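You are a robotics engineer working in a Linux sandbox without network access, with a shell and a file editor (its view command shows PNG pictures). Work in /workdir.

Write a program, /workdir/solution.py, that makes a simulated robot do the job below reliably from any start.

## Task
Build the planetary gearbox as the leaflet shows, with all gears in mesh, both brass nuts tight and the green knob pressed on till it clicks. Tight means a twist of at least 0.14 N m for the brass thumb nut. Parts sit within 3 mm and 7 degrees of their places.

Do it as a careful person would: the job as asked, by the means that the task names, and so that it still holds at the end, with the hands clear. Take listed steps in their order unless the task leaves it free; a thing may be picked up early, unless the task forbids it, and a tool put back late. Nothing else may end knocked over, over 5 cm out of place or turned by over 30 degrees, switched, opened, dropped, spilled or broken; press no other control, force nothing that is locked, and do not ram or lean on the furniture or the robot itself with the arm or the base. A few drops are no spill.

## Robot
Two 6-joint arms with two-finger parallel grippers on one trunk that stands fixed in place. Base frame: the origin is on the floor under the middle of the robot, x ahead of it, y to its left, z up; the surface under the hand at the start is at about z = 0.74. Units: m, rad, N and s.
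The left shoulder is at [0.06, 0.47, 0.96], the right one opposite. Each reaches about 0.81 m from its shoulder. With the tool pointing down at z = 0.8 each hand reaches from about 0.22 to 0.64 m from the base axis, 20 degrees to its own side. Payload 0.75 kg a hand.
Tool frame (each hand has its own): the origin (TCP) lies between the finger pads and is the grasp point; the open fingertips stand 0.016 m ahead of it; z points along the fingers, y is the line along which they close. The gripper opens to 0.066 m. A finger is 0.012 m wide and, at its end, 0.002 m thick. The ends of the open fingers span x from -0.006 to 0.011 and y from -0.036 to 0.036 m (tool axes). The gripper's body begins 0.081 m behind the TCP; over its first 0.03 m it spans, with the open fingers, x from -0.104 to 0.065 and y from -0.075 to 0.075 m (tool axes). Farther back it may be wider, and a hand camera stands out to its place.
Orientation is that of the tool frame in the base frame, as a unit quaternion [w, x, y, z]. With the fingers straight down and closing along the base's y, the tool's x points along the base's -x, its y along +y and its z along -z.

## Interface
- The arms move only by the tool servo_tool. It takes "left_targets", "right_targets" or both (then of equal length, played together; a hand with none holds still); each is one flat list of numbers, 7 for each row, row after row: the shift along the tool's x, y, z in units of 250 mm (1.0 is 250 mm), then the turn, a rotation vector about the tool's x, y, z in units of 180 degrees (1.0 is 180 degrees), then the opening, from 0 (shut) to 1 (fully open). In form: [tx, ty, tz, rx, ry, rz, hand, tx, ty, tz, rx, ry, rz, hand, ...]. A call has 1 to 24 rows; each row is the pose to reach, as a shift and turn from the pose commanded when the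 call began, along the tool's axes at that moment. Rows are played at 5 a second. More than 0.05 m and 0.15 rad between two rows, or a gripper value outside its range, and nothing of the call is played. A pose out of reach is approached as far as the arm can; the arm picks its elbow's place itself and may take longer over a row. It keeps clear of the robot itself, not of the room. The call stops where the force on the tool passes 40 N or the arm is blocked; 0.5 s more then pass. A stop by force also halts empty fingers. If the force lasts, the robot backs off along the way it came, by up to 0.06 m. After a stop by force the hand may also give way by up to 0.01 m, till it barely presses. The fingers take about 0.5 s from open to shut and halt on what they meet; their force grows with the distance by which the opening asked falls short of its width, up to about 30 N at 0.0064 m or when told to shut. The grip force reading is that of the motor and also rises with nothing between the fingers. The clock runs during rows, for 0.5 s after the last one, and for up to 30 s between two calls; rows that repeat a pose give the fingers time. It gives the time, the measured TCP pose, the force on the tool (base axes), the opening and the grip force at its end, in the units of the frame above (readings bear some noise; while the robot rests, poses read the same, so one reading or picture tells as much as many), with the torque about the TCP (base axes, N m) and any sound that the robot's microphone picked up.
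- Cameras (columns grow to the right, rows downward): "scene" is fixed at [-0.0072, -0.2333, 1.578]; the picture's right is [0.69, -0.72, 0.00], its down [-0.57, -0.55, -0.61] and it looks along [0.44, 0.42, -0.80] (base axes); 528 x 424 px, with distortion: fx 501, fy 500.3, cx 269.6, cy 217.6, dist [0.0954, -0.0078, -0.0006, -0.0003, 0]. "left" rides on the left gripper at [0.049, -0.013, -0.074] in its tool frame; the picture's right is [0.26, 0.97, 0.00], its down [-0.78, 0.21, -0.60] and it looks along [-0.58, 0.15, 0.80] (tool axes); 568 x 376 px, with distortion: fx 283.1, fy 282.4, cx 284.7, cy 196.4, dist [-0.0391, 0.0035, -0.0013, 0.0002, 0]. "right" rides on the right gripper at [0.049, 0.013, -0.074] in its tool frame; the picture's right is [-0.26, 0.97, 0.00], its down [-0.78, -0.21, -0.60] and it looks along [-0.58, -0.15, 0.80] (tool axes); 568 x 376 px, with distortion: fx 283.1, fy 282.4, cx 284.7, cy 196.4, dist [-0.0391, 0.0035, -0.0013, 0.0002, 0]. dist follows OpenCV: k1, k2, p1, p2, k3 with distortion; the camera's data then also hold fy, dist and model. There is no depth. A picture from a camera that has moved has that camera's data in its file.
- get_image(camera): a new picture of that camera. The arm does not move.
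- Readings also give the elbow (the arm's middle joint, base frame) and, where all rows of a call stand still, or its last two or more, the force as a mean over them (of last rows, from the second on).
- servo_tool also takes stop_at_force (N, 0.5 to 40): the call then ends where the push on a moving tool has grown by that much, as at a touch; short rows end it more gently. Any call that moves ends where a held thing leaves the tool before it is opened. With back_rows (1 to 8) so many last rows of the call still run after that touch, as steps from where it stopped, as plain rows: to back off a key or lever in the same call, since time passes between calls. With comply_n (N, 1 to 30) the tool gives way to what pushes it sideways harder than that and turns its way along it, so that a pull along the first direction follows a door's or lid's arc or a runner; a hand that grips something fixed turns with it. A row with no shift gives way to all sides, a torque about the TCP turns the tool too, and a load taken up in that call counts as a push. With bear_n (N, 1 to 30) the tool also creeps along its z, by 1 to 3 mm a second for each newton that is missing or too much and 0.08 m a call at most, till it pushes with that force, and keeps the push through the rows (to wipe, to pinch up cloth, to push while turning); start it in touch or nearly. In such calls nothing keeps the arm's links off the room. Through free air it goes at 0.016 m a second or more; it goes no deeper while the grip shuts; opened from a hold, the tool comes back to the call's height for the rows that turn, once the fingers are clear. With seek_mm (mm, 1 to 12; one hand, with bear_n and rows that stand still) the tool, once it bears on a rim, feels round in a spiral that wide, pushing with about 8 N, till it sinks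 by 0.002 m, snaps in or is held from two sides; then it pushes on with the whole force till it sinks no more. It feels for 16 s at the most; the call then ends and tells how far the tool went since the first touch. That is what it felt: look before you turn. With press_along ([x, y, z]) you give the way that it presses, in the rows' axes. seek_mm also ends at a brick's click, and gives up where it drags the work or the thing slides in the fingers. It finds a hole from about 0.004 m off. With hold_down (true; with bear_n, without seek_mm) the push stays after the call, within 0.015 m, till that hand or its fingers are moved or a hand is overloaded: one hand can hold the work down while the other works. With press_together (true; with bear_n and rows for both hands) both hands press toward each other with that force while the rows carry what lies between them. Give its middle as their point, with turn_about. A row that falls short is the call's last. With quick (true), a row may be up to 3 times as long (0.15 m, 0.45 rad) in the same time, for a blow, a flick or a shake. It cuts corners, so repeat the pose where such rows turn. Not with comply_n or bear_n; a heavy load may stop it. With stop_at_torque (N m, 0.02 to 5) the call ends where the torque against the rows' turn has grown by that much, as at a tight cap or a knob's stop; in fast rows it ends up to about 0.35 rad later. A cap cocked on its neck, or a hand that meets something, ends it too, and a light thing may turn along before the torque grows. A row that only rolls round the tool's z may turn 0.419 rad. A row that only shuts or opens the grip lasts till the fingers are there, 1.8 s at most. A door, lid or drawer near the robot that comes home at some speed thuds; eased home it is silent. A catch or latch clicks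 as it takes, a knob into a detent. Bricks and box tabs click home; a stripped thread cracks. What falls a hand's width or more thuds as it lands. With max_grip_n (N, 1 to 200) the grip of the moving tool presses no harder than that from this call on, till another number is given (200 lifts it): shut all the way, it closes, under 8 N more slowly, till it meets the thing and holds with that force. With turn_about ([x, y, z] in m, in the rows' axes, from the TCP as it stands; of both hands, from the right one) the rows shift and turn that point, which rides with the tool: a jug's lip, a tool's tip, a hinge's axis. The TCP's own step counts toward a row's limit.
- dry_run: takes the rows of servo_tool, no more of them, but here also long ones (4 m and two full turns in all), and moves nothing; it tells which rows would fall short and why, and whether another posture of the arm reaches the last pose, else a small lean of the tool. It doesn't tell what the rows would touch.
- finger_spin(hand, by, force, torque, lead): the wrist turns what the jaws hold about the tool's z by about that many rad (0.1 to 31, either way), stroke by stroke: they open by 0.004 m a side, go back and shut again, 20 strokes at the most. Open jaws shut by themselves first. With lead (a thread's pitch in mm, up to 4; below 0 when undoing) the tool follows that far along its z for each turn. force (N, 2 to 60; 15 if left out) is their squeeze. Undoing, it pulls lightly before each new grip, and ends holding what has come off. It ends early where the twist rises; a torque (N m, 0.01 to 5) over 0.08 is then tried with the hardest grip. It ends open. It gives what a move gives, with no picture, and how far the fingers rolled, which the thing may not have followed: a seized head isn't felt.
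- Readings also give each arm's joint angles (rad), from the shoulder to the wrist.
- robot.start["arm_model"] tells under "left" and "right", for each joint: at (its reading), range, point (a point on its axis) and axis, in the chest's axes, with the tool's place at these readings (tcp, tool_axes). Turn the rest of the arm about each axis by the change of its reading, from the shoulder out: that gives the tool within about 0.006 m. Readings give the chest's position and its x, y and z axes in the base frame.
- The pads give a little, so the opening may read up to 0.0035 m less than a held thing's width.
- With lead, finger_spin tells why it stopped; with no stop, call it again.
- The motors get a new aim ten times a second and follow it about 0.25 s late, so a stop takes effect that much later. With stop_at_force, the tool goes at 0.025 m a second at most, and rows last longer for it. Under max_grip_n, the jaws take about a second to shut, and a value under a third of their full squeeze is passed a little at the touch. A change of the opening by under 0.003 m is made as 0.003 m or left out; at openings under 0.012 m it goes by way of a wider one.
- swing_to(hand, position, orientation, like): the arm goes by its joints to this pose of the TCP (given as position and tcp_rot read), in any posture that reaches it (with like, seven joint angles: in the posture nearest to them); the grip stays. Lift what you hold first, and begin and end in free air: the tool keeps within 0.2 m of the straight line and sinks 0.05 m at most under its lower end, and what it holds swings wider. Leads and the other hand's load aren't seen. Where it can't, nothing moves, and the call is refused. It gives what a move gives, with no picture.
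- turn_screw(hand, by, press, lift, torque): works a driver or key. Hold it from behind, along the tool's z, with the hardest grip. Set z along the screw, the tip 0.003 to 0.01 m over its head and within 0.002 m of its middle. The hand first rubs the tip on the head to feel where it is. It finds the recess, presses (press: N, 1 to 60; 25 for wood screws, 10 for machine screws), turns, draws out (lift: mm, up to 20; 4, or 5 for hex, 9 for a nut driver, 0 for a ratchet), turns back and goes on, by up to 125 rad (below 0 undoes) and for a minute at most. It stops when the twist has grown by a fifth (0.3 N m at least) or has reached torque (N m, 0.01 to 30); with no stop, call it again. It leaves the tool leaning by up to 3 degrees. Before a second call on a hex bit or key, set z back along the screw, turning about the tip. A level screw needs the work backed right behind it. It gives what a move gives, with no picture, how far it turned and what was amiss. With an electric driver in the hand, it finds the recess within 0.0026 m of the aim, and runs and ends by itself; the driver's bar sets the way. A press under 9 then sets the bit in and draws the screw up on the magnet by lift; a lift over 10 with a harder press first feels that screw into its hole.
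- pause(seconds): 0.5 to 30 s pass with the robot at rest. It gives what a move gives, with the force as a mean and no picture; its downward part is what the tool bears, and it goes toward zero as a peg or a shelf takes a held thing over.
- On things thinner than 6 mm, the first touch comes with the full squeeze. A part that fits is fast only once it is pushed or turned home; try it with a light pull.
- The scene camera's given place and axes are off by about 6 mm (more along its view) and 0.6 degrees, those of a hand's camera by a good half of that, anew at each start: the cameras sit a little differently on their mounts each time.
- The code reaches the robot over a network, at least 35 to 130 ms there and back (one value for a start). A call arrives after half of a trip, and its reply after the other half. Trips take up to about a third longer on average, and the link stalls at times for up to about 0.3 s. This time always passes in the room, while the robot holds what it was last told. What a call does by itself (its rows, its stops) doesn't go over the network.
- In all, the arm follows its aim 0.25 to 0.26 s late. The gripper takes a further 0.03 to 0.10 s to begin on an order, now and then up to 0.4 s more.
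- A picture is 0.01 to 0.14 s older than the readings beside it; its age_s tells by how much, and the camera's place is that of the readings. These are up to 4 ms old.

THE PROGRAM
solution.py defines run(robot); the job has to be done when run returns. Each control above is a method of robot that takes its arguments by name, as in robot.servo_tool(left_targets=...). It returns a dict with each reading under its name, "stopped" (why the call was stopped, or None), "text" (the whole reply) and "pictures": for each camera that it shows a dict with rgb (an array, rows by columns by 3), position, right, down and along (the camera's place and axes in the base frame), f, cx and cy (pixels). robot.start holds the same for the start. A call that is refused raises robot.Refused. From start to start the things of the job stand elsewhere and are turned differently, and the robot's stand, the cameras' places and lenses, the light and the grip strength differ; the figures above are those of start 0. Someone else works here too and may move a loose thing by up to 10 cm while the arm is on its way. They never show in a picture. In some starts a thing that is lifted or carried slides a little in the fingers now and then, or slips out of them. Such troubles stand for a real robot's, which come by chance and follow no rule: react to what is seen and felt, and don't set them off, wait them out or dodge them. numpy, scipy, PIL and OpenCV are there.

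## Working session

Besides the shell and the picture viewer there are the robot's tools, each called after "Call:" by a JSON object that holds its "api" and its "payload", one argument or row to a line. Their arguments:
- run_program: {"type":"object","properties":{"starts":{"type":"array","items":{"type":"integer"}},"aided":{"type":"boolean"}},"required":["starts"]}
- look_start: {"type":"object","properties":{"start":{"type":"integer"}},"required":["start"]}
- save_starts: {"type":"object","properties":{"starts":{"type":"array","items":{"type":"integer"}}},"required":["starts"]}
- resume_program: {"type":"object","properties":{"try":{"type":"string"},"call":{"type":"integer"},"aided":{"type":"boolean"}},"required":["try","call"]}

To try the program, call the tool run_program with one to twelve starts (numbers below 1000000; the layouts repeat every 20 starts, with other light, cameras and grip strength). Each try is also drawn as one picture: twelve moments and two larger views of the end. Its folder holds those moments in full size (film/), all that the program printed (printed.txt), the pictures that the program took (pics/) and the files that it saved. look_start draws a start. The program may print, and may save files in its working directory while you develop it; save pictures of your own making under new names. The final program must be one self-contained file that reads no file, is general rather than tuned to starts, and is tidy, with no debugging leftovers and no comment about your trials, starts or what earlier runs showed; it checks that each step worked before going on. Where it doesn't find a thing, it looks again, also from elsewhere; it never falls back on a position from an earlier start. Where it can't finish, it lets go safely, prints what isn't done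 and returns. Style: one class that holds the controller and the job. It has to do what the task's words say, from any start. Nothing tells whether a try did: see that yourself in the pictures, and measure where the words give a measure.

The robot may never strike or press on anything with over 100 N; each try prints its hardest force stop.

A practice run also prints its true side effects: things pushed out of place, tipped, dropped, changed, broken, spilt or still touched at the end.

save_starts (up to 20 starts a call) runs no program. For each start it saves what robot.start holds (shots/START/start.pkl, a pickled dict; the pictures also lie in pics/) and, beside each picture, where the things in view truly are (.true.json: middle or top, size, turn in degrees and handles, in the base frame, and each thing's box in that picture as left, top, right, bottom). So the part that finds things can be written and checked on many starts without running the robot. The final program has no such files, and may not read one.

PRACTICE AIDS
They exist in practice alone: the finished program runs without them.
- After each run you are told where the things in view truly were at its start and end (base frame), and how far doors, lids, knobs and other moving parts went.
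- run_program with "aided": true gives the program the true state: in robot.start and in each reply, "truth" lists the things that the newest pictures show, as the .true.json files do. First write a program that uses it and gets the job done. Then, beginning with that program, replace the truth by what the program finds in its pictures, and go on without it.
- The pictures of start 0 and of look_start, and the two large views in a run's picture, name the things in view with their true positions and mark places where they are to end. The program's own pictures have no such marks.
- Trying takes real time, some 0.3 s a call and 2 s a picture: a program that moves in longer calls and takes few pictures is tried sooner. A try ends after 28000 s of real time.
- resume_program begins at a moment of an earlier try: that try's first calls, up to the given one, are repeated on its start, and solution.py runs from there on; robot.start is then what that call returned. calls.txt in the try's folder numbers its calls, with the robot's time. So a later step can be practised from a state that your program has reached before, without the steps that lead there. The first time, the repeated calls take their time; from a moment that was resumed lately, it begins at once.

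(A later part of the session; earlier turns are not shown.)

```bash
cd /workdir && cat src/g_move.py src/h_look.py
```

```text
    # ------------------------------------------------------------ moving

    def send(self, arm, aims, orders, **options):
        """Plays joint aims and openings as rows of the servo tool; tells why it stopped, if it did."""
        rows, last = [], forward(arm.aim)
        for aim, order in zip(aims, orders):
            rows += [(tool, order) for tool in straight(last, forward(aim), 47, 0.128)]
            last = rows[-1][0]
        while rows:
            chunk, rows, origin = rows[:24], rows[24:], forward(arm.aim)
            flat = np.ravel([np.r_[gap(origin, tool) / np.repeat([250, np.pi], 3), order / WIDE]
                             for tool, order in chunk])
            reply = self.note(self.robot.servo_tool(**{arm.name + "_targets": flat.tolist()}, **options))
            arm.aim, arm.order, arm.parked = backward(chunk[-1][0]), chunk[-1][1], False
            #~ if reply["stopped"] or "reach" in reply["text"]: say("STOP", arm.name, reply["stopped"], [l[:150] for l in reply["text"].split("\n") if "reach" in l])
            if reply["stopped"]:
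                arm.aim = arm.q.copy()
                return reply["stopped"]
        return None

    def finish(self, arm, aims, q, opening=None, **options):
        """Plays joint aims, then rocks the last one within the shoulder's slack at the angles q.

        The robot takes over the wrist's aim only after a step of some size; the rocking is that step.
        """
        rock = np.sign((slack(q) + arm.bias)[:, 1].mean() - (aims[-1] - q)[1]) * np.array([0, 0.015, 0, 0, 0, 0])
        aims = [*aims, aims[-1] + rock] + [aims[-1]] * 3
        return self.send(arm, aims, [arm.order if opening is None else opening] * len(aims), **options)

    def drive(self, arm, path, opening=None, free=True, **options):
        """Follows a path of joint readings, leading each joint by the slack that its friction takes.

        A move through free air teaches the slack.
        """
        aims, q, lead = [], arm.q, arm.aim - arm.q
        for target in path:
            low, high = slack(target) + arm.bias
            before = lead
            lead = np.clip(np.clip(lead, low, high) + (target - q) * (high - low) / 0.0016, low, high)
            if np.abs(lead - before).max() > 0.02 and np.abs(target - q).max() > 0.006:
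                aims.append(q + lead)
            aims.append(target + lead)
            q = target
        stopped = self.finish(arm, aims, q, opening, **options)
        #~ TRACE.append(("drive", arm.name, free, q, arm.q.copy(), arm.aim.copy(), np.array([lead <= low, lead >= high]), arm.bias.copy()))
        if free and not stopped:
            short = np.clip(q - arm.q, -0.02, 0.02)
            common = 0.5 * np.where(np.abs(short) > 0.008, short, 0)
            arm.bias += 0.35 * short * [lead <= low, lead >= high] + common
            narrow = np.maximum(0.001 - np.diff(slack(q) + arm.bias, axis=0), 0)
            arm.bias += narrow * [[-0.5], [0.5]]
        return stopped

    def glide(self, arm, target, stride=12.0, opening=None, **options):
        """Moves the hand straight to a pose."""
        return self.drive(arm, self.joints(arm, straight(self.hand(arm), target, stride)), opening, **options)

    def hover(self, arm, target, stride=6.0):
        """Comes down to a pose, and rests the aims of the waist and the elbow amid their slack."""
        if self.hand(arm)[2, 3] < target[2, 3] + 5:
            self.glide(arm, backed(target, 8))
        self.glide(arm, target, stride)
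        arm.drag += 0.5 * np.clip(arm.force - arm.drag, -2, 2)
        arm.fine = np.where(FINE_JOINTS, arm.aim, arm.q + (slack(arm.q) + arm.bias).mean(0))

    def pressure(self, arm):
        """How hard the hand presses down: the force beyond the joints' drag on a free way down."""
        return arm.force - arm.drag

    def nudge(self, arm, move, spin=0.0, point=np.zeros(3)):
        """After hover, moves a point of the hand a little, by the wrist and the sinking shoulder alone."""
        hand = self.hand(arm)
        slopes = adjoint(pose(hand[:3, :3].T, point)) @ jacobian(arm.q + arm.zeros)
        slopes = slopes[[0, 1, 5, 2]][:, FINE_JOINTS]
        aside, free = np.r_[move[:2], spin], self.pressure(arm) < 2
        sink = max(0.0, np.linalg.solve(slopes, np.r_[aside, move[2]])[0] if free else move[2] / slopes[3, 0])
        change = np.r_[0, sink, 0, np.linalg.solve(slopes[:3, 1:], aside - slopes[:3, 0] * sink * free)]
        start, arm.fine, count = arm.fine, arm.fine + change, int(abs(move[2]) / 2.6) + 1
        return self.finish(arm, [start + change * (k + 1) / count for k in range(count)], arm.q + change)

    def settle(self, arm, target, sideways=0.6, upright=1.2, tries=6):
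        """Creeps to a pose until the readings show it there."""
        for _ in range(tries):
            hand = self.hand(arm)
            off = hand[:3, 3] - target[:3, 3]
            #~ TRACE.append(("settle", arm.name, _, off, gap(hand, target)[3:], arm.bias.copy(), arm.q.copy()))
            if (np.hypot(*off[:2]) < sideways and abs(off[2]) < upright
                    and np.linalg.norm(gap(hand, target)[3:]) < 0.02 + 0.01 * sideways):
                return True
            if self.glide(arm, target):
                break
        return False

    def travel(self, arm, target, opening=None, margin=14.0):
        """Takes the hand to a pose, rising over all that is in the way."""
        for other in self.arms:
            if other is not arm and not other.parked:
                self.park(other)
        start, end = arm.q, self.joints(arm, target)
        fine = np.linspace(start, end, 200)
        hands = self.hand(arm, fine)
        way = np.r_[0, np.cumsum(np.maximum(
            np.linalg.norm(np.diff(hands[:, :3, 3], axis=0), axis=1) / 42,
            np.linalg.norm(np.diff(hands[:, :3, :3], axis=0), axis=(1, 2)) / 0.165))]
        points = [skin[::3] if k == 0 else skin for o in {arm.opening, opening or arm.opening}
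                  for k, skin in enumerate(hand_skin(o))]
        if arm.held:
            points.append(carry(arm.held.grip, arm.held.shape.sparse))
        need = margin - clearance(hands, np.vstack(points), widened(self.terrain(), 10))
        rise = max(0.0, need.max())
        across = lifted(hands[np.searchsorted(way, np.linspace(0, way[-1], int(way[-1]) + 2)).clip(0, 199)], rise)
        up = self.joints(arm, straight(hands[0], across[0], 20)) if rise > 2 else []
        down = self.joints(arm, straight(across[-1], target, 20)) if rise > 2 else []
        across = self.joints(arm, across)
        if len(up) and need[0] > 0 and opening is not None and abs(opening - arm.order) > 1:
            stopped = self.drive(arm, up)
            return stopped or self.drive(arm, [*across, across[-1], *down], opening)
        return self.drive(arm, [*up, *across, across[-1], *down], opening)

    def parking(self, arm):
        return shift(230, 10 * arm.side, 70) @ DOWN

    def park(self, arm):
        """Takes an arm out of the way, to its own side."""
        for other in self.arms:
            other.parked, other.was_parked = True, other.parked
        self.travel(arm, arm.shoulder @ self.parking(arm) @ TIP, None if arm.held else WIDE)
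        for other in self.arms:
            other.parked = other is arm or other.was_parked

    def swing(self, arm, tool):
        """Goes by the joints to a pose from the shoulder, which also makes the aim known."""
        x, y, z, w = Rotation.from_matrix(tool[:3, :3]).as_quat()
        self.note(self.robot.swing_to(hand=arm.name, position=((tool[:3, 3] + arm.origin) / 1000).tolist(),
                                      orientation=[w, x, y, z]))
        arm.aim = backward(tool)

    def set_opening(self, arm, opening, rows=3, **options):
        return self.send(arm, [arm.aim] * rows, [opening] * rows, **options)

    # ------------------------------------------------------------ looking

    def picture(self, arm):
        view = make_view(self.robot.get_image(camera=arm.name)["pictures"][arm.name])
        view.arm, view.opening, view.gain = arm, arm.opening, arm.gain
        view.pose = self.hand(arm) @ arm.mount
        view.fingers = finger_planes(arm.mount, arm.opening)
        #~ VIEWS.append(view)
        return view

    def scene(self):
        return [self.board] + self.known()

    def in_sight(self, view, body, farthest=420):
        points = carry(inv(view.pose) @ body.pose, body.shape.sparse)
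        return ((points[:, 2] > 20) & (points[:, 2] < farthest) & inside(view, project(view, points))).mean() > 0.1

    def match(self, view):
        """Fits the camera and the known parts to a picture; notes how well each part agrees."""
        arm = view.arm
        bodies = [part for part in self.known() if self.in_sight(view, part)]
        scene, scores = self.scene(), {}
        for _ in range(2):
            slopes = np.vstack([adjoint(arm.mount) @ self.hand_slopes(arm)] + [self.part_slopes(b) for b in bodies])
            spread = slopes @ self.spread @ slopes.T
            free, view.pose = [view] + bodies, self.hand(arm) @ arm.mount
            before = [thing.pose for thing in free]
            blur = max([np.sqrt(np.trace(spread[:3, :3])) / 150 + np.sqrt(np.trace(spread[3:6, 3:6]))]
                       + [np.sqrt(np.trace(spread[k:k + 3, k:k + 3])) / np.linalg.norm(b.pose[:3, 3] - view.pose[:3, 3])
                          for k, b in zip(range(6, 999, 6), bodies)]) * view.focal[0]
            reaches = (12, 6, 3) if blur > 4 else (6, 3)
            noise = block_diag(np.zeros((6, 6)), *(sighting_doubt(view, body) for body in bodies))
            pull, info, sets = fit([view], [self.board] + bodies, scene, free, spread + noise, reaches)
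            scores.update({id(e.body): (agreement(e), len(e.uv)) for e in sets})
            for thing, where in zip(free, before):
                thing.pose = where
            good = [b for b in bodies if scores.get(id(b), (1, 0))[0] > 0.17]
            if len(good) == len(bodies):
                break
            bodies = good
        self.absorb(slopes, pull, np.linalg.solve(np.eye(len(pull)) + info @ noise, info))
        view.pose, view.sets, view.scores = self.hand(arm) @ arm.mount, sets, scores
        return view

    def look(self, arm):
        return self.match(self.picture(arm))

    def balance(self, view):
        """Takes the camera's colour cast from the bare board."""
        uv = np.stack(np.meshgrid(*(np.arange(10, n, 16) for n in view.size)), -1).reshape(-1, 2)
        _, _, paint, light = cast(view, rays(view, uv), self.scene())
        bare = (paint == list(PAINTS).index("wood")) & (light > 0.9)
        if bare.sum() > 30:
            view.gain = np.median(view.image[uv[bare, 1], uv[bare, 0]], 0) / PAINTS["wood"]

    def find_board(self):
        """Finds the board roughly in the fixed camera's picture, which sets the work frame."""
        view = make_view(self.robot.get_image(camera="scene")["pictures"]["scene"])
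        in_base, middle = view.pose, shift(500, 50, 752)
        view.pose, scene = inv(middle) @ in_base, self.scene()
        sets = [expected_edges(view, body, scene, 200) for body in scene]
        offsets = np.stack(np.meshgrid(np.arange(-180, 181, 3), np.arange(-210, 211, 3), [0]), -1).reshape(-1, 3)
        view.pose = shift(*-offsets[sweep(sets, offsets, 1.2).argmax()]) @ view.pose
        self.balance(view)
        spread = np.diag([8, 8, 8, 0.015, 0.015, 0.015]) ** 2
        sets = fit([view], scene, scene, [view], spread, (5, 3))[2]
        found = in_base @ inv(view.pose)
        middle = shift(*found[:2, 3], 752) @ turn(z=heading(found))
        for arm in self.arms:
            arm.shoulder = inv(middle) @ shift(*arm.origin)
        #~ say("board", middle[:3, 3], heading(found), found[2, 3], [round(agreement(e), 2) for e in sets]); view.sets = sets; VIEWS.append(view)
        return view

    def viewpoint(self, arm, point, distance, shun=()):
        """The handiest pose from which a hand's camera sees a point, and its cost.

        It keeps away from the directions to shun.
        """
        turns = (about(2, np.arange(0, 360, 10) * DEG)[:, None] @ DOWN
                 @ about(1, np.arange(-40, 41, 8) * DEG)).reshape(-1, 4, 4)
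        spot = np.array([49 - 0.45 * distance, 0, 0.89 * distance - 90])
        hands = shift(*point) @ turns @ shift(*-spot)
        q = self.joints(arm, hands)
        sight = unit(point - (hands @ arm.mount)[:, :3, 3])
        cost = strain(q) + 3 * (1 + sight[:, 2]) + 0.12 * np.abs(q - arm.q).max(1)
        for direction in shun:
            cost += 1.5 * np.exp(-((sight - direction) ** 2).sum(1) / 0.12)
        k = np.flatnonzero(np.isfinite(cost))
        cost[k] += np.clip(12 - clearance(hands[k], np.vstack(hand_skin(WIDE)), widened(self.terrain(), 10)), 0, 99)
        return hands[cost.argmin()], cost.min()

    def calibrate(self, arm):
        """Finds the camera's place in the hand from the fingers, and the arm's from the board."""
        given = make_view(self.robot.start["pictures"][arm.name]).pose
        start = self.robot.start
        w, x, y, z = start[arm.name + "_tcp_rot"]
        tool = pose(Rotation.from_quat([x, y, z, w]).as_matrix(), 1000 * np.array(start[arm.name + "_position"]))
        arm.mount, arm.gain = inv(tool @ TIP) @ given, np.ones(3)
        self.travel(arm, self.viewpoint(arm, (0, 40 * arm.side, 0), 270)[0], 22)
        views = []
        for opening in (22, 36, 50, WIDE):
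            self.set_opening(arm, opening)
            views.append(self.picture(arm))
        arm.mount = fit_mount(views, arm.mount)
        view = views[-1]
        view.fingers = finger_planes(arm.mount, view.opening)
        guess, scene, trials = self.hand(arm) @ arm.mount, self.scene(), []
        view.pose = guess
        self.balance(view)
        for roll in (-5, -2, 2, 5):
            view.pose = guess @ turn(z=roll * DEG)
            slide = best_slide([expected_edges(view, body, scene, 200) for body in scene], 60, 3)
            view.pose = view.pose @ turn(slide[1] / view.focal[1], -slide[0] / view.focal[0])
            for reaches, most in (((12, 6), 6), ((4,), 4)):
                sets = fit([view], scene, scene, [view], np.diag([most] * 3 + [most / 150] * 3) ** 2, reaches, 200)[2]
            trials.append((sum(agreement(e) * len(e.uv) for e in sets), view.pose))
        view.pose = max(trials, key=lambda trial: trial[0])[1]
        self.balance(view)
        arm.gain = view.gain
        for _ in range(2):
            self.learn(adjoint(arm.mount) @ self.hand_slopes(arm), gap(self.hand(arm) @ arm.mount, view.pose),
                       np.repeat([3, 0.015], 3))
        #~ say("calib", arm.name, [round(t[0]) for t in trials], gap(guess, view.pose) * [1, 1, 1, 57, 57, 57], arm.mount[:3, 3], arm.gain)
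        return self.match(view)

    def survey(self, arm, distance=235):
        """Pictures of an arm's own half of the table, from above."""
        views = []
        for x, y in ((-130, 30), (-130, 180), (-130, 330), (10, 340), (10, 190), (-50, 260), (-50, 110)):
            self.travel(arm, self.viewpoint(arm, (x, y * arm.side, 0), distance)[0], WIDE)
            views.append(self.look(arm))
        return views
```

```bash
cd /workdir && cat src/i_plan.py src/j_hold.py dev/hooks.py dev/e_one.py dev/build.py dev/snap.py dev/lg.sh dev/t16.py
```

```text
    # ------------------------------------------------------------ planning

    def obstacles(self, part):
        height = self.terrain(without=part)
        return [widened(height, radius) for radius in (1, 4, 9)]

    def hand_costs(self, arm, hands, opening, maps):
        """What speaks against these hand poses: strained joints, tight room, a low camera."""
        costs = np.full(len(hands), np.inf)
        k = np.flatnonzero(hands[:, 2, 2] < -STEEPEST)
        costs[k] = (strain(self.joints(arm, hands[k])) + 0.5 * strain(self.joints(arm, lifted(hands[k], 25)))
                    + 1.2 * (1 + hands[k, 2, 2]) + 3 * hands[k, 2, 1] ** 2
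                    + 0.8 * (1 + hands[k, 2, :3] @ arm.mount[:3, 2]))
        tips, rest = hand_skin(opening)
        for points, height, least, enough in ((tips, maps[0], 0, 2.5), (rest, maps[1], 3, 14),
                                              (tips, maps[1], -np.inf, 0), (rest, maps[2], -np.inf, 3)):
            k = np.flatnonzero(np.isfinite(costs))
            room = clearance(hands[k], points, height)
            lack = np.clip((enough - room) / (enough - least if least > -np.inf else 4), 0, 1)
            costs[k] += np.where(room < least, np.inf, lack ** 2)
        return costs

    def grip_costs(self, arm, poses, same, grips, play, maps):
        """For each pose of a part and each grip, the least cost and the number of its likeness."""
        costs = np.full((len(poses), len(same), len(grips.hands)), np.inf)
        frames = poses[:, None] @ same
        rise = frames[:, :, 2, :3] @ grips.hands[:, :3, 1:3].transpose(2, 1, 0)[:, None]
        level = np.abs(rise[0]) < np.abs(rise[0]).min(1, keepdims=True) + (0.6 if len(poses) == 1 else 0.05)
        for width in np.unique(grips.widths):
            i, j, k = np.nonzero((rise[1] < -STEEPEST) & level & (grips.widths == width))
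            costs[i, j, k] = self.hand_costs(arm, frames[i, j] @ grips.hands[k], min(WIDE, width + play), maps)
        return costs.min(1) + grips.costs, costs.argmin(1)

    def free_places(self, part):
        """Poses in which a part could be set down on clear spots of the board."""
        shape = self.shapes[part.kind]
        taken = np.abs(self.terrain(without=part)) > 0.5
        room = cv2.distanceTransform((~taken).astype(np.uint8), cv2.DIST_L2, 5)
        room[:, GROUND_X > 90] = 0
        need = np.hypot(*shape.cloud[:, :2].T).max() + (14 if part.kind in ("axle", "sun") else 7)
        spots = []
        while room.max() > need and len(spots) < 24:
            row, column = np.unravel_index(room.argmax(), room.shape)
            spots.append(shift(GROUND_X[column], GROUND_Y[row]))
            cv2.circle(room, (int(column), int(row)), 42, 0, -1)
        return (np.reshape(spots, (-1, 1, 4, 4)) @ resting_turns(part.kind, shape)).reshape(-1, 4, 4)

    def plan(self, part, goals):
        """The first leg of the cheapest way to take a part to one of the goals, maybe by new grips.

        It tells the arm, the hand's pose in the part, the width, and where to take the part.
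        """
        shape, maps, grips = self.shapes[part.kind], self.obstacles(part), self.grips[part.kind]
        same, here = likenesses(part.kind, shape), likenesses(part.kind, shape, part.pose)
        if part.arm:
            mine = Record(hands=inv(part.grip)[None], widths=np.array([part.width]), costs=np.zeros(1))
            starts = [(part.arm, mine, np.zeros(1), np.eye(4)[None])]
        else:
            picks = [self.grip_costs(arm, part.pose[None], here, grips, PICK_PLAY, maps) for arm in self.arms]
            starts = [(arm, grips, costs[0], here[which[0]]) for arm, (costs, which) in zip(self.arms, picks)]

        def best_leg(poses, onward, final):
            legs = []
            for arm, held, costs, frames in starts:
                usable = np.flatnonzero(np.isfinite(costs))
                if len(usable) and len(poses):
                    some = Record(**{name: value[usable] for name, value in vars(held).items()})
                    ends, which = self.grip_costs(arm, poses, same, some, PLACE_PLAY, maps)
                    total = costs[usable] + ends + onward[:, None]
                    i, k = np.unravel_index(total.argmin(), total.shape)
                    legs.append(Record(cost=total[i, k], arm=arm, hand=frames[usable[k]] @ some.hands[k], final=final,
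                                       width=some.widths[k], goal=i, place=poses[i], likeness=same[which[i, k]]))
            return min(legs, key=lambda leg: leg.cost, default=Record(cost=np.inf))

        goals = lifted(goals, DROPS[part.kind])
        leg = best_leg(goals, np.zeros(len(goals)), True)
        if leg.cost > REGRIP + 2:
            places = self.free_places(part)
            ends = np.array([self.grip_costs(arm, goals, same, grips, PLACE_PLAY, maps)[0].min(0) for arm in self.arms])
            stops = np.array([self.grip_costs(arm, places, same, grips, PICK_PLAY, maps)[0] for arm in self.arms])
            for _ in range(3 * bool(len(places))):
                onward = (stops + ends[:, None]).min((0, 2)) + REGRIP
                ends = np.minimum(ends, (stops + onward[:, None]).min(1))
            if len(places):
                leg = min(leg, best_leg(lifted(places, 1), onward, False), key=lambda leg: leg.cost)
        return leg if np.isfinite(leg.cost) else None

    # ------------------------------------------------------------ taking and placing

    def rest(self, part):
        """If a part lies about level on the board or the table, takes it to lie just so."""
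        shape, where = self.shapes[part.kind], part.pose
        lying = part.kind == "axle" and abs(where[2, 2]) < 0.4
        axis = unit(where[:3, 2] * [1, 1, 0]) if lying else np.sign(where[2, 2]) * UP
        middle = carry(where, shape.middle)
        level = shift(*middle) @ turn(*np.cross(where[:3, 2], axis)) @ shift(*-middle) @ where
        afloat = hold_on(shape, level, np.minimum(self.ground, 0))
        if where[:3, 2] @ axis > np.cos(9 * DEG) and abs(afloat) < 3:
            self.pin(part, lifted(level, -afloat), (0.2, 99, 99, 9, 0.01, 9) if lying else (99, 99, 0.1, 0.002, 0.002, 9))

    def sees(self, arm, part, least=0.3):
        score, count = self.look(arm).scores.get(id(part), (0, 0))
        #~ say("  sees", part.kind, score, count, err(self, part))
        return score > least

    def jostle(self, amount=1.0):
        """Allows for the play of the housing in its brackets and of the parts that turn in it."""
        self.loosen(self.housing, amount * np.array([0.25, 0.25, 0, 0, 0, 0.003]))
        for part in self.parts:
            if part.parent and part.kind in ("carrier", "planet", "sun"):
                self.loosen(part, amount * np.array([0.05, 0.05, 0, 0, 0, 0.02 if part.kind == "carrier" else 0.05]))

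    def may_slide(self, arm, amount=1.0):
        """Allows for a held part to slide up or down in the fingers and to swivel between them."""
        hand = self.hand(arm)
        self.loosen(arm.held, (0, 0, 0.25 * amount, 0, 0, 0), shift(*hand[:3, 3]))
        self.loosen(arm.held, amount * np.array([0.05, 0.04, 0.03, 0.003, 0.015, 0.003]), hand @ shift(z=-2))

    def shut(self, arm, **options):
        return self.set_opening(arm, 0, 2, **options)

    def reach_down(self, arm, target, low=1.2):
        """Brings the open hand down to the pose that target() gives, or till it touches."""
        for _ in range(4):
            self.hover(arm, backed(target(), 7), 4)
            for _ in range(10):
                way, goal = backing(target()), target()
                height = self.hand(arm)[2, 3] - goal[2, 3]
                sink = np.clip(0.8 * height - 0.2, 0, 3.0)
                off = goal[:3, 3] + way * (height - sink) / way[2] - self.hand(arm)[:3, 3]
                #~ say("   reach", off[:2], height, self.pressure(arm))
                if self.pressure(arm) > 3 or height < 0.8 and np.hypot(*off[:2]) < 1.3:
                    break
                self.nudge(arm, np.r_[0.7 * off[:2], -sink])
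            if height > -low:
                break
        return height

    def pick(self, part, leg):
        """Takes a part with the planned grip; tells whether the hand holds it."""
        arm = leg.arm
        self.travel(arm, backed(part.pose @ leg.hand, 32), min(WIDE, leg.width + PICK_PLAY + 1))
        self.loosen(part, (0.5, 0.5, 0.02, 0, 0, 0.02))
        if not self.sees(arm, part):
            return False
        self.glide(arm, backed(part.pose @ leg.hand, 16))
        if not self.sees(arm, part):
            return False
        self.reach_down(arm, lambda: part.pose @ leg.hand)
        self.sees(arm, part)
        #~ say("  at", gap(part.pose @ leg.hand, self.hand(arm)) * [1, 1, 1, 57, 57, 57])
        self.shut(arm)
        #~ say("  shut", arm.opening, leg.width, gap(part.pose @ leg.hand, self.hand(arm)) * [1, 1, 1, 57, 57, 57])
        self.attach(arm, part, leg.width)
        self.loosen(part, (0.25, 1.5, 0.25, 0.03, 0.02, 0.05), self.hand(arm) @ shift(z=-2))
        self.learn(adjoint(inv(part.grip))[[1, 3]] @ self.own_slopes(part), gap(np.eye(4), inv(leg.hand @ part.grip))[[1, 3]], (0.25, 0.015))
        self.glide(arm, backed(self.hand(arm), 25), 5)
        held = self.sees(arm, part)
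        #~ say("  grip", arm.opening, gap(leg.hand, inv(part.grip)) * [1, 1, 1, 57, 57, 57])
        return held

    def release(self, arm):
        """Opens the fingers a little and draws them up and away."""
        part = arm.held
        self.drive(arm, [arm.q], free=False)
        self.set_opening(arm, min(WIDE, part.width + PLACE_PLAY + 1.5), 2)
        self.detach(arm)
        self.glide(arm, backed(self.hand(arm), 30), 5)

    def insert(self, arm, goal):
        """Lowers the held part into its place, steering by sight and sliding it about on the rim."""
        part = arm.held
        entry = ENTRIES[part.kind]

        def above(height):
            return lifted(goal(), height) @ inv(part.grip)

        self.travel(arm, above(entry + 16))
        self.sees(arm, part)
        for _ in range(4):
            self.hover(arm, above(entry + 7))
            stuck = 0
            for _ in range(40):
                pressure = self.pressure(arm)
                self.jostle(1 if part.pose[2, 3] - goal()[2, 3] < entry + 2 else 0.1)
                self.may_slide(arm, 1 if pressure > 1 else 0.3)
                self.sees(arm, part)
                off = goal()[:3, 3] - part.pose[:3, 3]
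                height, spin = -off[2], heading(goal() @ inv(part.pose)) * bool(PERIODS[part.kind])
                stuck = stuck + 1 if pressure > 1.8 else 0
                #~ say("   in", off[:2], height, spin * 57, "tilt", tilt(inv(goal()) @ part.pose) * 57, "F", pressure, stuck)
                inside_guide = height < entry - 1.3
                if height < 0.6 or inside_guide and stuck >= 3 and height < DROPS[part.kind] + 0.5:
                    return True
                if stuck > 14:
                    break
                seek = 0.35 * np.sqrt(max(stuck - 2, 0)) * np.array([np.cos(1.9 * stuck), np.sin(1.9 * stuck)])
                wait = entry + 0.8 < height < entry + 3.5 and np.hypot(*off[:2]) > 1.0
                sink = 0 if wait or pressure > 3 else 1.2 if stuck else 2.5
                self.nudge(arm, np.r_[(0.9 if stuck else 0.65) * (off[:2] + seek), -sink], 0.6 * spin, part.grip[:3, 3])
        return False
import pickle,time,traceback,base64,copy
np.set_printoptions(precision=2,suppress=True,linewidth=200)
TRACE=[];VIEWS=[];SAID=[];SNAP=None;SNAPS=[];OFFLINE=False
def say(*a):
    line=f'[{len(TAPE.log)}] '+' '.join('%.2f'%x if isinstance(x,float) else str(x) for x in a); SAID.append(line)
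    if OFFLINE: print(line)
def strip(r):
    r=dict(r); r['pictures']={c:{k:v for k,v in p.items() if k!='rgb'} for c,p in r.get('pictures',{}).items()}; return r
class Tape:
    def __init__(s,robot): s.r=robot; s.start=robot.start; s.Refused=robot.Refused; s.log=[]; s.truth=robot.start.get('truth')
    def __getattr__(s,name):
        def call(**k):
            try: r=getattr(s.r,name)(**k)
            except s.Refused as e:
                s.log.append((name,k,str(e))); say('REFUSED',name,str(e)[:300]); raise
            s.log.append((name,k,strip(r)))
            if r.get('truth'): s.truth=r['truth']
            return r
        return call
def snapshot(b,tag):
    d=dict(spread=b.spread.copy(),arms=[{k:copy.deepcopy(v) for k,v in vars(a).items() if k!='held'} for a in b.arms],
           parts=[{k:(v.name if k=='arm' and v else v.slot if k=='parent' and v else copy.deepcopy(v)) for k,v in vars(p).items() if k!='shape'} for p in [b.housing]+b.parts])
    SNAPS.append((len(TAPE.log),tag,d))
def restore(b,d):
    b.spread=d['spread'].copy()
    for a,x in zip(b.arms,d['arms']): vars(a).update(copy.deepcopy(x)); a.held=None
    for p,x in zip([b.housing]+b.parts,d['parts']):
        vars(p).update(copy.deepcopy(x))
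        if p.parent: p.parent=([b.housing]+b.parts)[(p.parent-42)//6]
        if p.pose is not None: p.shape=shape_at(b.shapes,p.kind,p.pose)
        if p.arm: p.arm=[a for a in b.arms if a.name==p.arm][0]; p.arm.held=p
def run(robot):
    global TAPE,B
    TAPE=Tape(robot); t=time.process_time()
    try:
        B=GearboxBuilder(TAPE)
        if SNAP: restore(B,pickle.loads(base64.b64decode(SNAP)))
        experiment(B)
    except Exception: 
        say(traceback.format_exc()); print(traceback.format_exc()[-600:])
    print('calls',len(TAPE.log),'cpu',round(time.process_time()-t))
    if not OFFLINE:
        open('said.txt','w').write('\n'.join(SAID)+'\n')
        pickle.dump(dict(start=strip(robot.start),log=TAPE.log,trace=TRACE,snaps=SNAPS,snap=SNAP),open('tape.pkl','wb'))
NAME={'bearing':'bearing','carrier':'carrier','axle':'axle','planet':'planet gear','ring':'ring gear','sun':'sun','cover':'cover','nut':'nut','knob':'knob','housing':'housing'}
def truths(kind,truth=None):
    T=truth or TAPE.truth or []; O=[t for t in list(T)+list(TAPE.start.get('truth') or []) if 'board' in t['name']]
    if not O: return []
    return [dict(t,at=1000*(np.array(t['centre'])-[*O[0]['centre'][:2],.752])) for t in T if NAME[kind] in t['name']]
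def err(b,part):
    T=truths(part.kind)
    if not T: return ''
    m=carry(part.pose,b.shapes[part.kind].middle); t=min(T,key=lambda t:np.linalg.norm(t['at']-m))
    return f"err {(m-t['at']).round(1)} true {t['at'].round(0)} tilt {tilt(part.pose)/DEG:.0f}/{t['tilt']:.0f}"
def cheat(b,V):
    T=[]
    for l in [TAPE.start]+[l[2] for l in TAPE.log]:
        for t in l.get('truth') or []:
            if not any(u['name']==t['name'] and np.linalg.norm(np.subtract(u['centre'],t['centre']))<.004 for u in T): T.append(t)
    for kind in CUES:
        for p,t in zip([p for p in b.parts if p.kind==kind],truths(kind,T)):
            sc,w=best_pose(kind,b.shapes,(1,*t['at'][:2],int(kind=='axle' and 45<t['tilt']<135)),V,b.scene(),b.terrain())
            if kind in('ring','cover') and t['tilt']<3: w=shift(*t['at'][:2],t['at'][2]-b.shapes[kind].middle[2])@turn(z=(t['yaw']+90)*DEG)
            b.put(p,w,(1.5,1.5,1.5,.08,.08,.08)); b.rest(p); say(kind,sc,w[:3,3],tilt(p.pose)/DEG)
def lean(h): return np.arctan2(h[2,0],-h[2,2])/DEG
def experiment(b):
    if not SNAP:
        for arm in b.arms: b.swing(arm,b.parking(arm)); arm.parked=True
        b.find_board(); V=[]
        for arm in b.arms[::-1]: V+=[b.calibrate(arm)]+b.survey(arm)
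        cheat(b,V); snapshot(b,'found')
    C=b.parts[1]
    for i,p in enumerate(b.parts[:8]):
        if p.parent: continue
        parent,rel={'bearing':(b.housing,[shift(z=6)]),'carrier':(b.housing,[shift(z=7)@turn(z=a*DEG) for a in range(0,120,10)]),
          'axle':(C,[turn(z=i*120*DEG)@shift(30,0,9)]),'planet':(C,[turn(z=i*120*DEG)@shift(30,0,17)@turn(z=a*DEG) for a in (0,10,20)])}[p.kind]
        rel=np.array(rel); L=b.plan(p,parent.pose@rel); say('==',p.kind,L.arm.name,lean(p.pose@L.hand),L.cost,L.final,L.hand[:3,3])
        while not b.pick(p,L):
            say('pick failed')
            if L.arm.held: return
            V=[]
            for d in ((0,0),(0,80),(0,-80)): b.travel(L.arm,b.viewpoint(L.arm,(*(p.pose[:2,3]+d),0),235)[0],WIDE); V.append(b.look(L.arm))
            t=min([t for t in truths(p.kind) if all(np.linalg.norm(t['at'][:2]-o.pose[:2,3])>10 for o in b.known() if o.kind==p.kind and o is not p)],key=lambda t:np.linalg.norm(t['at']-p.pose[:3,3])); p.pose=None
            sc,w=best_pose(p.kind,b.shapes,(1,*t['at'][:2],int(p.kind=='axle' and 45<t['tilt']<135)),V,b.scene(),b.terrain()); b.put(p,w,(1.5,1.5,1.5,.08,.08,.08)); b.rest(p); L=b.plan(p,parent.pose@rel)
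        L=b.plan(p,parent.pose@rel); say('  place',L.cost,L.final)
        if not L.final: return
        snapshot(b,'held')
        home=rel[L.goal]@L.likeness
        def goal():
            return parent.pose@home
        if not b.insert(L.arm,goal): return say('insert failed')
        b.release(L.arm); b.loosen(p,(1,1,2,.05,.05,.05)); b.sees(L.arm,p); say('  left',gap(goal(),p.pose)*[1,1,1,57,57,57]); b.pin(p,goal(),(.1,.1,.1,.005,.005,9),parent); p.parent=parent; snapshot(b,p.kind)
"""build.py final | build.py dev EXPERIMENT.py [snapshot.pkl]"""
import sys,glob,re,base64
src=''.join(open(f).read() for f in sorted(glob.glob('/workdir/src/[a-z]_*.py')))
if sys.argv[1]=='final':
    out=re.sub(r'(?m)^ *#~ .*\n','',src)
else:
    out=re.sub(r'(?m)^( *)#~ ',r'\1',src)+'\n\n'+open('/workdir/dev/hooks.py').read()+'\n'+open(sys.argv[2]).read()
    if len(sys.argv)>3: out+='\nSNAP=%r\n'%base64.b64encode(open(sys.argv[3],'rb').read())
open('/workdir/solution.py','w').write(out); compile(out,'solution.py','exec'); print(len(out.splitlines()),'lines')
"""snap.py RUN CALL|TAG[:n] -> /tmp/snap.pkl (state after that call of the tape); prints the call to resume from"""
from replay import *
def own(run,stop=None,quiet=True):
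    d=glob.glob(f'/workdir/runs/{run}*')[0]; ns={}; exec(compile(open(d+'/solution.py').read(),d+'/solution.py','exec'),ns); return replay(run,None,stop,quiet,ns)
if __name__=='__main__':
    d=glob.glob(f'/workdir/runs/{sys.argv[1]}*')[0]; T=pickle.load(open(d+'/tape.pkl','rb'))
    offset=int(open(d+'/calls.txt').read().strip().split('\n')[-1].split()[0])-len(T['log'])
    if sys.argv[2].isdigit():
        ns=own(sys.argv[1],int(sys.argv[2])); ns['snapshot'](ns['B'],'x'); S=ns['SNAPS'][-1]
    else:
        tag,_,n=sys.argv[2].partition(':'); S=[s for s in T['snaps'] if s[1]==tag][int(n or 0)]
    pickle.dump(S[2],open('/tmp/snap.pkl','wb')); print(os.path.basename(d),'call',S[0]+offset)
#!/bin/bash
# compact log: lg.sh RUNGLOB [lines]
sed -n '/==/,$p' $(ls -d /workdir/runs/$1*|head -1)/said.txt | grep -v "reach\|sees\|  at\|  shut" | awk '/   in /{n++; last=$0; next} {if(n)print n" steps; last:",last; n=0; print} END{if(n)print n" steps; last:",last}' | tr -s ' ' | cut -c1-130 | tail -${2:-70}
from replay import *
import time
ns=code(); globals().update({k:v for k,v in ns.items() if k not in('run','print')})
D=pickle.load(open('dev/survey.pkl','rb'))
NAME={'bearing':'bearing','carrier':'carrier','axle':'axle','planet':'planet gear','ring':'ring gear','sun':'sun','cover':'cover','nut':'nut','knob':'knob'}
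class R: start=pickle.load(open('runs/010_start100/tape.pkl','rb'))['start']
b=GearboxBuilder(R)
for run in sys.argv[1:]:
    d=D['010_start'+run]; V=[Record(**v) for v in d['views']]; restore(b,d['snap']); t0=time.time()
    for v in V: v.image=v.image.astype(np.float32); read_floor(v,b.board)
    print(run,'floor',round(time.time()-t0,1))
    for kind in CUES:
        t0=time.time(); C=clues(kind,V,b.known(),b.ground); t1=time.time(); P=[p for p in b.parts if p.kind==kind]; H=b.terrain()
        F=[best_pose(kind,b.shapes,c,V,b.scene(),H)+(c,) for c in C[:len(P)+(6 if kind=='axle' else 1)]]
        T=[t for t in d['truth'] if NAME[kind] in t['name']]; line=''; F.sort(key=lambda f:-f[0]); n=0
        for k,(sc,w,c) in enumerate(F):
            m=carry(w,b.shapes[kind].middle); t=min(T,key=lambda t:np.linalg.norm(t['at']-m)); e=np.linalg.norm(t['at']-m)
            line+=f" [{c[0]:.2f} {sc:.2f}"+(f" e{e:.1f} t{tilt(w)/DEG:.0f}/{t['tilt']:.0f}"+(f" y{wrap(heading(w)/DEG-t['yaw']-90,PERIODS[kind]/DEG):.0f}]" if kind in('ring','cover','carrier') else ']') if e<(20 if kind=='carrier' else 8) else " x]")
            if k<len(P): b.put(P[k],w,np.ones(6))
        print(f' {kind[:4]}'+line,end='\n' if kind in('sun','nut','axle') else '')
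```

View /workdir/start0/pics/000_scene.png

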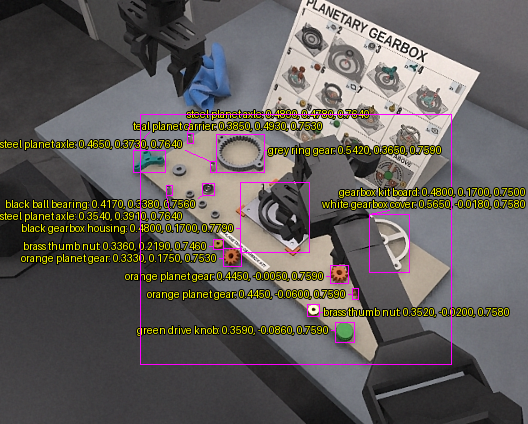

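```bash
cd /workdir && cat dev/replay.py dev/core.py dev/plot.py; ls runs/020_start100 runs/020_start100/film; head -c 2500 summ.txt; sed -n '/==/,$p' runs/020_start105/said.txt | tail -30
```

```text
"""offline replay of a taped run with the current sources:  ns=replay(run, experiment file)"""
import sys,glob,re,pickle,os,json
sys.path.insert(0,'/workdir/dev')
import numpy as np,cv2
from plot import grid,plot
class End(BaseException): pass
class Player:
    class Refused(Exception): pass
    def __init__(s,run,stop=None):
        s.dir=glob.glob(f'/workdir/runs/{run}*')[0]; s.T=pickle.load(open(s.dir+'/tape.pkl','rb')); s.n=0; s.stop=stop; s.worst=0
        s.files=sorted(glob.glob(s.dir+'/pics/*.png'),key=lambda f:int(os.path.basename(f).split('_')[0])); s.start=s.T['start']
        first=min(int(os.path.basename(f).split('_')[0]) for f in s.files)
        for c,p in s.start['pictures'].items(): p['rgb']=np.zeros((376,568,3),np.uint8)
        s.pics=s.files[len(s.files)-sum(l[0]=='get_image' for l in s.T['log']):]; s.k=0
    def __getattr__(s,name):
        def call(**k):
            if s.n>=len(s.T['log']) or s.n==s.stop: raise End('end of tape')
            n,k0,r=s.T['log'][s.n]
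            if n!=name or (name=='get_image' and k!=k0): raise End(f'diverged at {s.n}: {name} for {n}')
            s.n+=1
            if isinstance(r,str): raise s.Refused(r)
            if name=='get_image':
                r=dict(r,pictures={k['camera']:dict(r['pictures'][k['camera']],rgb=cv2.imread(s.pics[s.k])[:,:,::-1])}); s.k+=1
            return r
        return call
def code(exp=None):
    src=''.join(open(f).read() for f in sorted(glob.glob('/workdir/src/[a-z]_*.py')))
    out=re.sub(r'(?m)^( *)#~ ',r'\1',src)+'\n\n'+open('/workdir/dev/hooks.py').read()+'\n'+(open('/workdir/dev/'+exp).read() if exp else '')
    open('/tmp/replayed.py','w').write(out); ns={}; exec(compile(out,'/tmp/replayed.py','exec'),ns); return ns
def replay(run,exp,stop=None,quiet=True,ns=None):
    ns=ns or code(exp); P=Player(run,stop); ns['OFFLINE']=True; ns['SNAP']=P.T.get('snap')
    for k in ('VIEWS','TRACE','SAID','SNAPS'): ns[k].clear()
    if quiet: ns['print']=lambda *a:None
    try: ns['run'](P)
    except End as e: print(e)
    ns['P']=P; return ns
import sys,glob,os,pickle,time
sys.path.insert(0,'/workdir/dev')
for _f in sorted(glob.glob('/workdir/src/[a-e]_*.py')): exec(compile(open(_f).read(),_f,'exec'))
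from plot import grid,plot
np.set_printoptions(precision=2,suppress=True,linewidth=170)
def draw(view,sets,z=2,crop=None,flip=True,label=''):
    im=(255*np.clip(view.image[:,:,::-1]/255,0,1)**.7).astype(np.uint8)
    im=cv2.resize(im,None,fx=z,fy=z,interpolation=cv2.INTER_CUBIC)
    for e in sets:
        uv=project(view,carry(inv(view.pose)@e.body.pose,e.points))
        t=edge_misfit(e,1.0)[1] if hasattr(e,'found') else np.ones(len(uv))
        for p,w in zip(uv,t): cv2.circle(im,tuple(np.round(((p+.5)*z-.5)*16).astype(int)),12,(0,255,0) if w>.3 else (0,0,255),-1,cv2.LINE_AA,4)
    if crop is not None:
        x0,y0,x1,y1=[int(max(0,c)*z) for c in crop]; im=im[y0:y1,x0:x1]
    if flip: im=im[::-1,::-1]
    im=np.ascontiguousarray(im); cv2.putText(im,label,(4,14),0,.45,(0,255,255)); return im
def tool_of(L,h):
    q=L[h+'_tcp_rot']; return pose(Rotation.from_quat([q[1],q[2],q[3],q[0]]).as_matrix(),1000*np.array(L[h+'_position']))
import numpy as np,cv2
COL=[(200,0,0),(0,0,220),(0,150,0),(150,0,150),(0,150,200),(0,0,0)]
def plot(series,title='',w=520,h=300,line=False):
    im=np.full((h,w,3),255,np.uint8)
    X=np.concatenate([np.asarray(s[0],float) for s in series]);Y=np.concatenate([np.asarray(s[1],float) for s in series])
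    x0,x1,y0,y1=X.min(),X.max()+1e-9,Y.min(),Y.max()+1e-9
    f=lambda x,y:(int(50+(x-x0)/(x1-x0)*(w-60)),int(h-25-(y-y0)/(y1-y0)*(h-45)))
    for t in np.linspace(0,1,5):
        y=y0+t*(y1-y0);x=x0+t*(x1-x0)
        cv2.line(im,f(x0,y),f(x1,y),(220,220,220));cv2.putText(im,'%.3g'%y,(2,f(x0,y)[1]+4),0,.38,(0,0,0))
        cv2.line(im,f(x,y0),f(x,y1),(220,220,220));cv2.putText(im,'%.4g'%x,(f(x,y0)[0]-22,h-8),0,.38,(0,0,0))
    for k,s in enumerate(series):
        P=[f(a,b) for a,b in zip(s[0],s[1])]
        for p in P: cv2.circle(im,p,2,COL[k%6],-1)
        if line: cv2.polylines(im,[np.array(P)],False,COL[k%6])
    cv2.putText(im,title,(60,14),0,.45,(0,0,0)); return im
def grid(ims,n,path=None):
    h=max(i.shape[0] for i in ims);w=max(i.shape[1] for i in ims)
    ims=[cv2.copyMakeBorder(i,0,h-i.shape[0],0,w-i.shape[1],0) for i in ims]
    ims=ims+[np.zeros_like(ims[0])]*(-len(ims)%n)
    g=np.vstack([np.hstack(ims[i:i+n]) for i in range(0,len(ims),n)])
    if path: cv2.imwrite(path,g)
    return g
runs/020_start100:
calls.txt
film
film.png
pics
printed.txt
said.txt
solution.py
tape.pkl

runs/020_start100/film:
00_0s.png
01_23s.png
02_46s.png
03_72s.png
04_100s.png
05_127s.png
06_173s.png
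07_216s.png
08_274s.png
09_345s.png
10_427s.png
11_508s.png
== 0 [0.364, 0.3291, 1.0814] [0.3532, -0.0168, 0.9629] [-0.0001, -0.0001, 0.96] [-0.0072 -0.2333  1.578 ] {'scene': ((424, 528, 3), 501.0), 'right': ((376, 568, 3), 283.1), 'left': ((376, 568, 3), 283.1)}
  black ball bearing       [0.417, 0.338, 0.756] loc -0.168 -0.063 yaw -141.0 tilt 0 [0.752, 0.76] [0.026, 0.026, 0.008]
  black gearbox housing    [0.48, 0.17, 0.779] loc 0.000 0.000 yaw -90.0 tilt 0 [0.752, 0.806] [0.15, 0.112, 0.054]
  brass thumb nut          [0.336, 0.219, 0.746] loc -0.049 -0.144 yaw 175.0 tilt 0 [0.74, 0.753] [0.02, 0.02, 0.013]
  brass thumb nut          [0.352, -0.02, 0.758] loc 0.190 -0.128 yaw -16.0 tilt 0 [0.752, 0.765] [0.02, 0.02, 0.013]
  gearbox kit board        [0.48, 0.17, 0.75] loc 0.000 0.000 yaw -90.0 tilt 0 [0.74, 0.761] [0.64, 0.26, 0.021]
  green drive knob         [0.359, -0.086, 0.759] loc 0.256 -0.121 yaw -1.0 tilt 0 [0.752, 0.766] [0.032, 0.032, 0.014]
  grey ring gear           [0.542, 0.365, 0.759] loc -0.195 0.062 yaw -90.0 tilt 0 [0.752, 0.766] [0.143, 0.108, 0.014]
  orange planet gear       [0.333, 0.175, 0.753] loc -0.005 -0.147 yaw 175.0 tilt 22 [0.739, 0.766] [0.035, 0.035, 0.014]
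  orange planet gear       [0.445, -0.005, 0.759] loc 0.175 -0.035 yaw -90.0 tilt 0 [0.752, 0.766] [0.035, 0.035, 0.014]
  orange planet gear       [0.445, -0.06, 0.759] loc 0.230 -0.035 yaw -90.0 tilt 0 [0.752, 0.766] [0.035, 0.035, 0.014]
  steel planet axle        [0.465, 0.373, 0.764] loc -0.203 -0.015 yaw -114.0 tilt 0 [0.752, 0.776] [0.01, 0.01, 0.024]
  steel planet axle        [0.354, 0.391, 0.764] loc -0.221 -0.126 yaw 77.0 tilt 0 [0.752, 0.776] [0.01, 0.01, 0.024]
  steel planet axle        [0.489, 0.478, 0.764] loc -0.308 0.009 yaw -87.0 tilt 0 [0.752, 0.776] [0.01, 0.01, 0.024]
  teal planet carrier      [0.385, 0.493, 0.753] loc -0.323 -0.095 yaw -149.0 tilt 16 [0.732, 0.773] [0.07, 0.063, 0.017]
  white gearbox cover      [0.565, -0.018, 0.758] loc 0.188 0.085 yaw -117.0 tilt 0 [0.752, 0.765] [0.143, 0.108, 0.013]
  yellow sun gear          [0.441, -0.171, 0.762] loc 0.341 -0.039 yaw -170.0 tilt 30 [0.731, 0.792] [0.035, 0.035, 0.046]
== 1 [0.2813, 0.07, 1.0463] [0.3123, -0.1667, 1.0636] [0.0, -0.0, 0.9599] [0.1998 0.6618 1.8632] {'scene': ((424, 528, 3), 567.8), 'right': ((376, 568, 3), 283.1), 'left': ((376, 568, 3), 283.1)}
  black ball bearing       [0.539, 0.304, 0.744] loc -0.334 -0.041 yaw -107.0 tilt 0 [0.74, 0.748] [0.026, 0.026, 0.008]
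  black gearbox housing    [0.58, -0.03, 0.779] loc 0.000 0.000 yaw[179]   sees axle 0.33 14 err [ 0.3 -0.4 -0.1] true [-30.  -2.  42.] tilt 1/1
[179]    in [ 0.04 -0.22] 13.68 0.00 tilt 0.97 F -0.29 0
[181]   sees axle 0.33 14 err [ 1.   0.2 -0.4] true [-30.  -3.  40.] tilt 1/1
[181]    in [-0.69  0.05] 11.42 0.00 tilt 1.20 F 0.01 0
[183]   sees axle 0.36 15 err [ 0.2 -0.3  0.2] true [-31.  -2.  35.] tilt 1/1
[183]    in [ 1.17 -0.66] 7.08 0.00 tilt 1.62 F -0.79 0
[185]   sees axle 0.21 12 err [ 0.6 -0.5  0.1] true [-30.  -2.  33.] tilt 1/1
[185]    in [-0.27 -0.68] 4.99 0.00 tilt 1.56 F -0.62 0
[187]   sees axle 0.22 15 err [0.1 0.2 0.4] true [-30.  -3.  30.] tilt 1/1
[187]    in [ 0.1  -0.29] 2.34 0.00 tilt 1.34 F -0.14 0
[189]   sees axle 0.22 10 err [ 0.7 -0.6  0.1] true [-30.  -3.  29.] tilt 1/1
[189]    in [-0.29 -0.2 ] 0.99 0.00 tilt 1.28 F 0.75 0
[191]   sees axle 0.33 6 err [ 0.8 -0.3 -0.2] true [-30.  -3.  28.] tilt 1/1
[191]    in [-0.43 -0.44] -0.31 0.00 tilt 1.53 F 0.20 0
[195]   sees axle 0.50 20 err [-0.8 -0.6 -1.1] true [-30.  -3.  28.] tilt 1/0
[195]   left [ 0.41  1.13 -1.18  0.38 -1.56 -5.19]
[195] == axle left 20.00 0.26 True [ 0.71  0.48 14.65]
[197]   sees axle 0.57 27 err [ 1.2  0.7 12. ] true [-135.   69.    0.] tilt 0/0
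[199]   sees axle 0.61 21 err [ 1.3  1.4 12. ] true [-135.   69.    0.] tilt 0/0
[200]    reach [-0.62  1.1 ] 7.02 0.38
[201]    reach [ 0.08 -0.21] 4.21 0.22
[202]    reach [-0.16  1.1 ] 1.18 0.09
[203]    reach [-0.9   0.66] 1.13 0.01
[204]    reach [ 0.14 -0.81] 0.68 0.40
[205]   sees axle 0.66 23 err [ 1.4  2.  12. ] true [-135.   69.    0.] tilt 0/0
[205]   at [ 0.25 -0.42 -0.09  0.34  0.04  0.15]
[206]   shut 0.00 10 [-0.28 -0.61  0.08  0.39 -0.18  0.18]
[208]   sees axle 0 0 err [ 0.8  2.3 37.9] true [-135.   69.    0.] tilt 0/0
[208]   grip 0.00 [-0.34 -1.04  0.15  0.17 -0.18  0.46]
[208] pick failed
```

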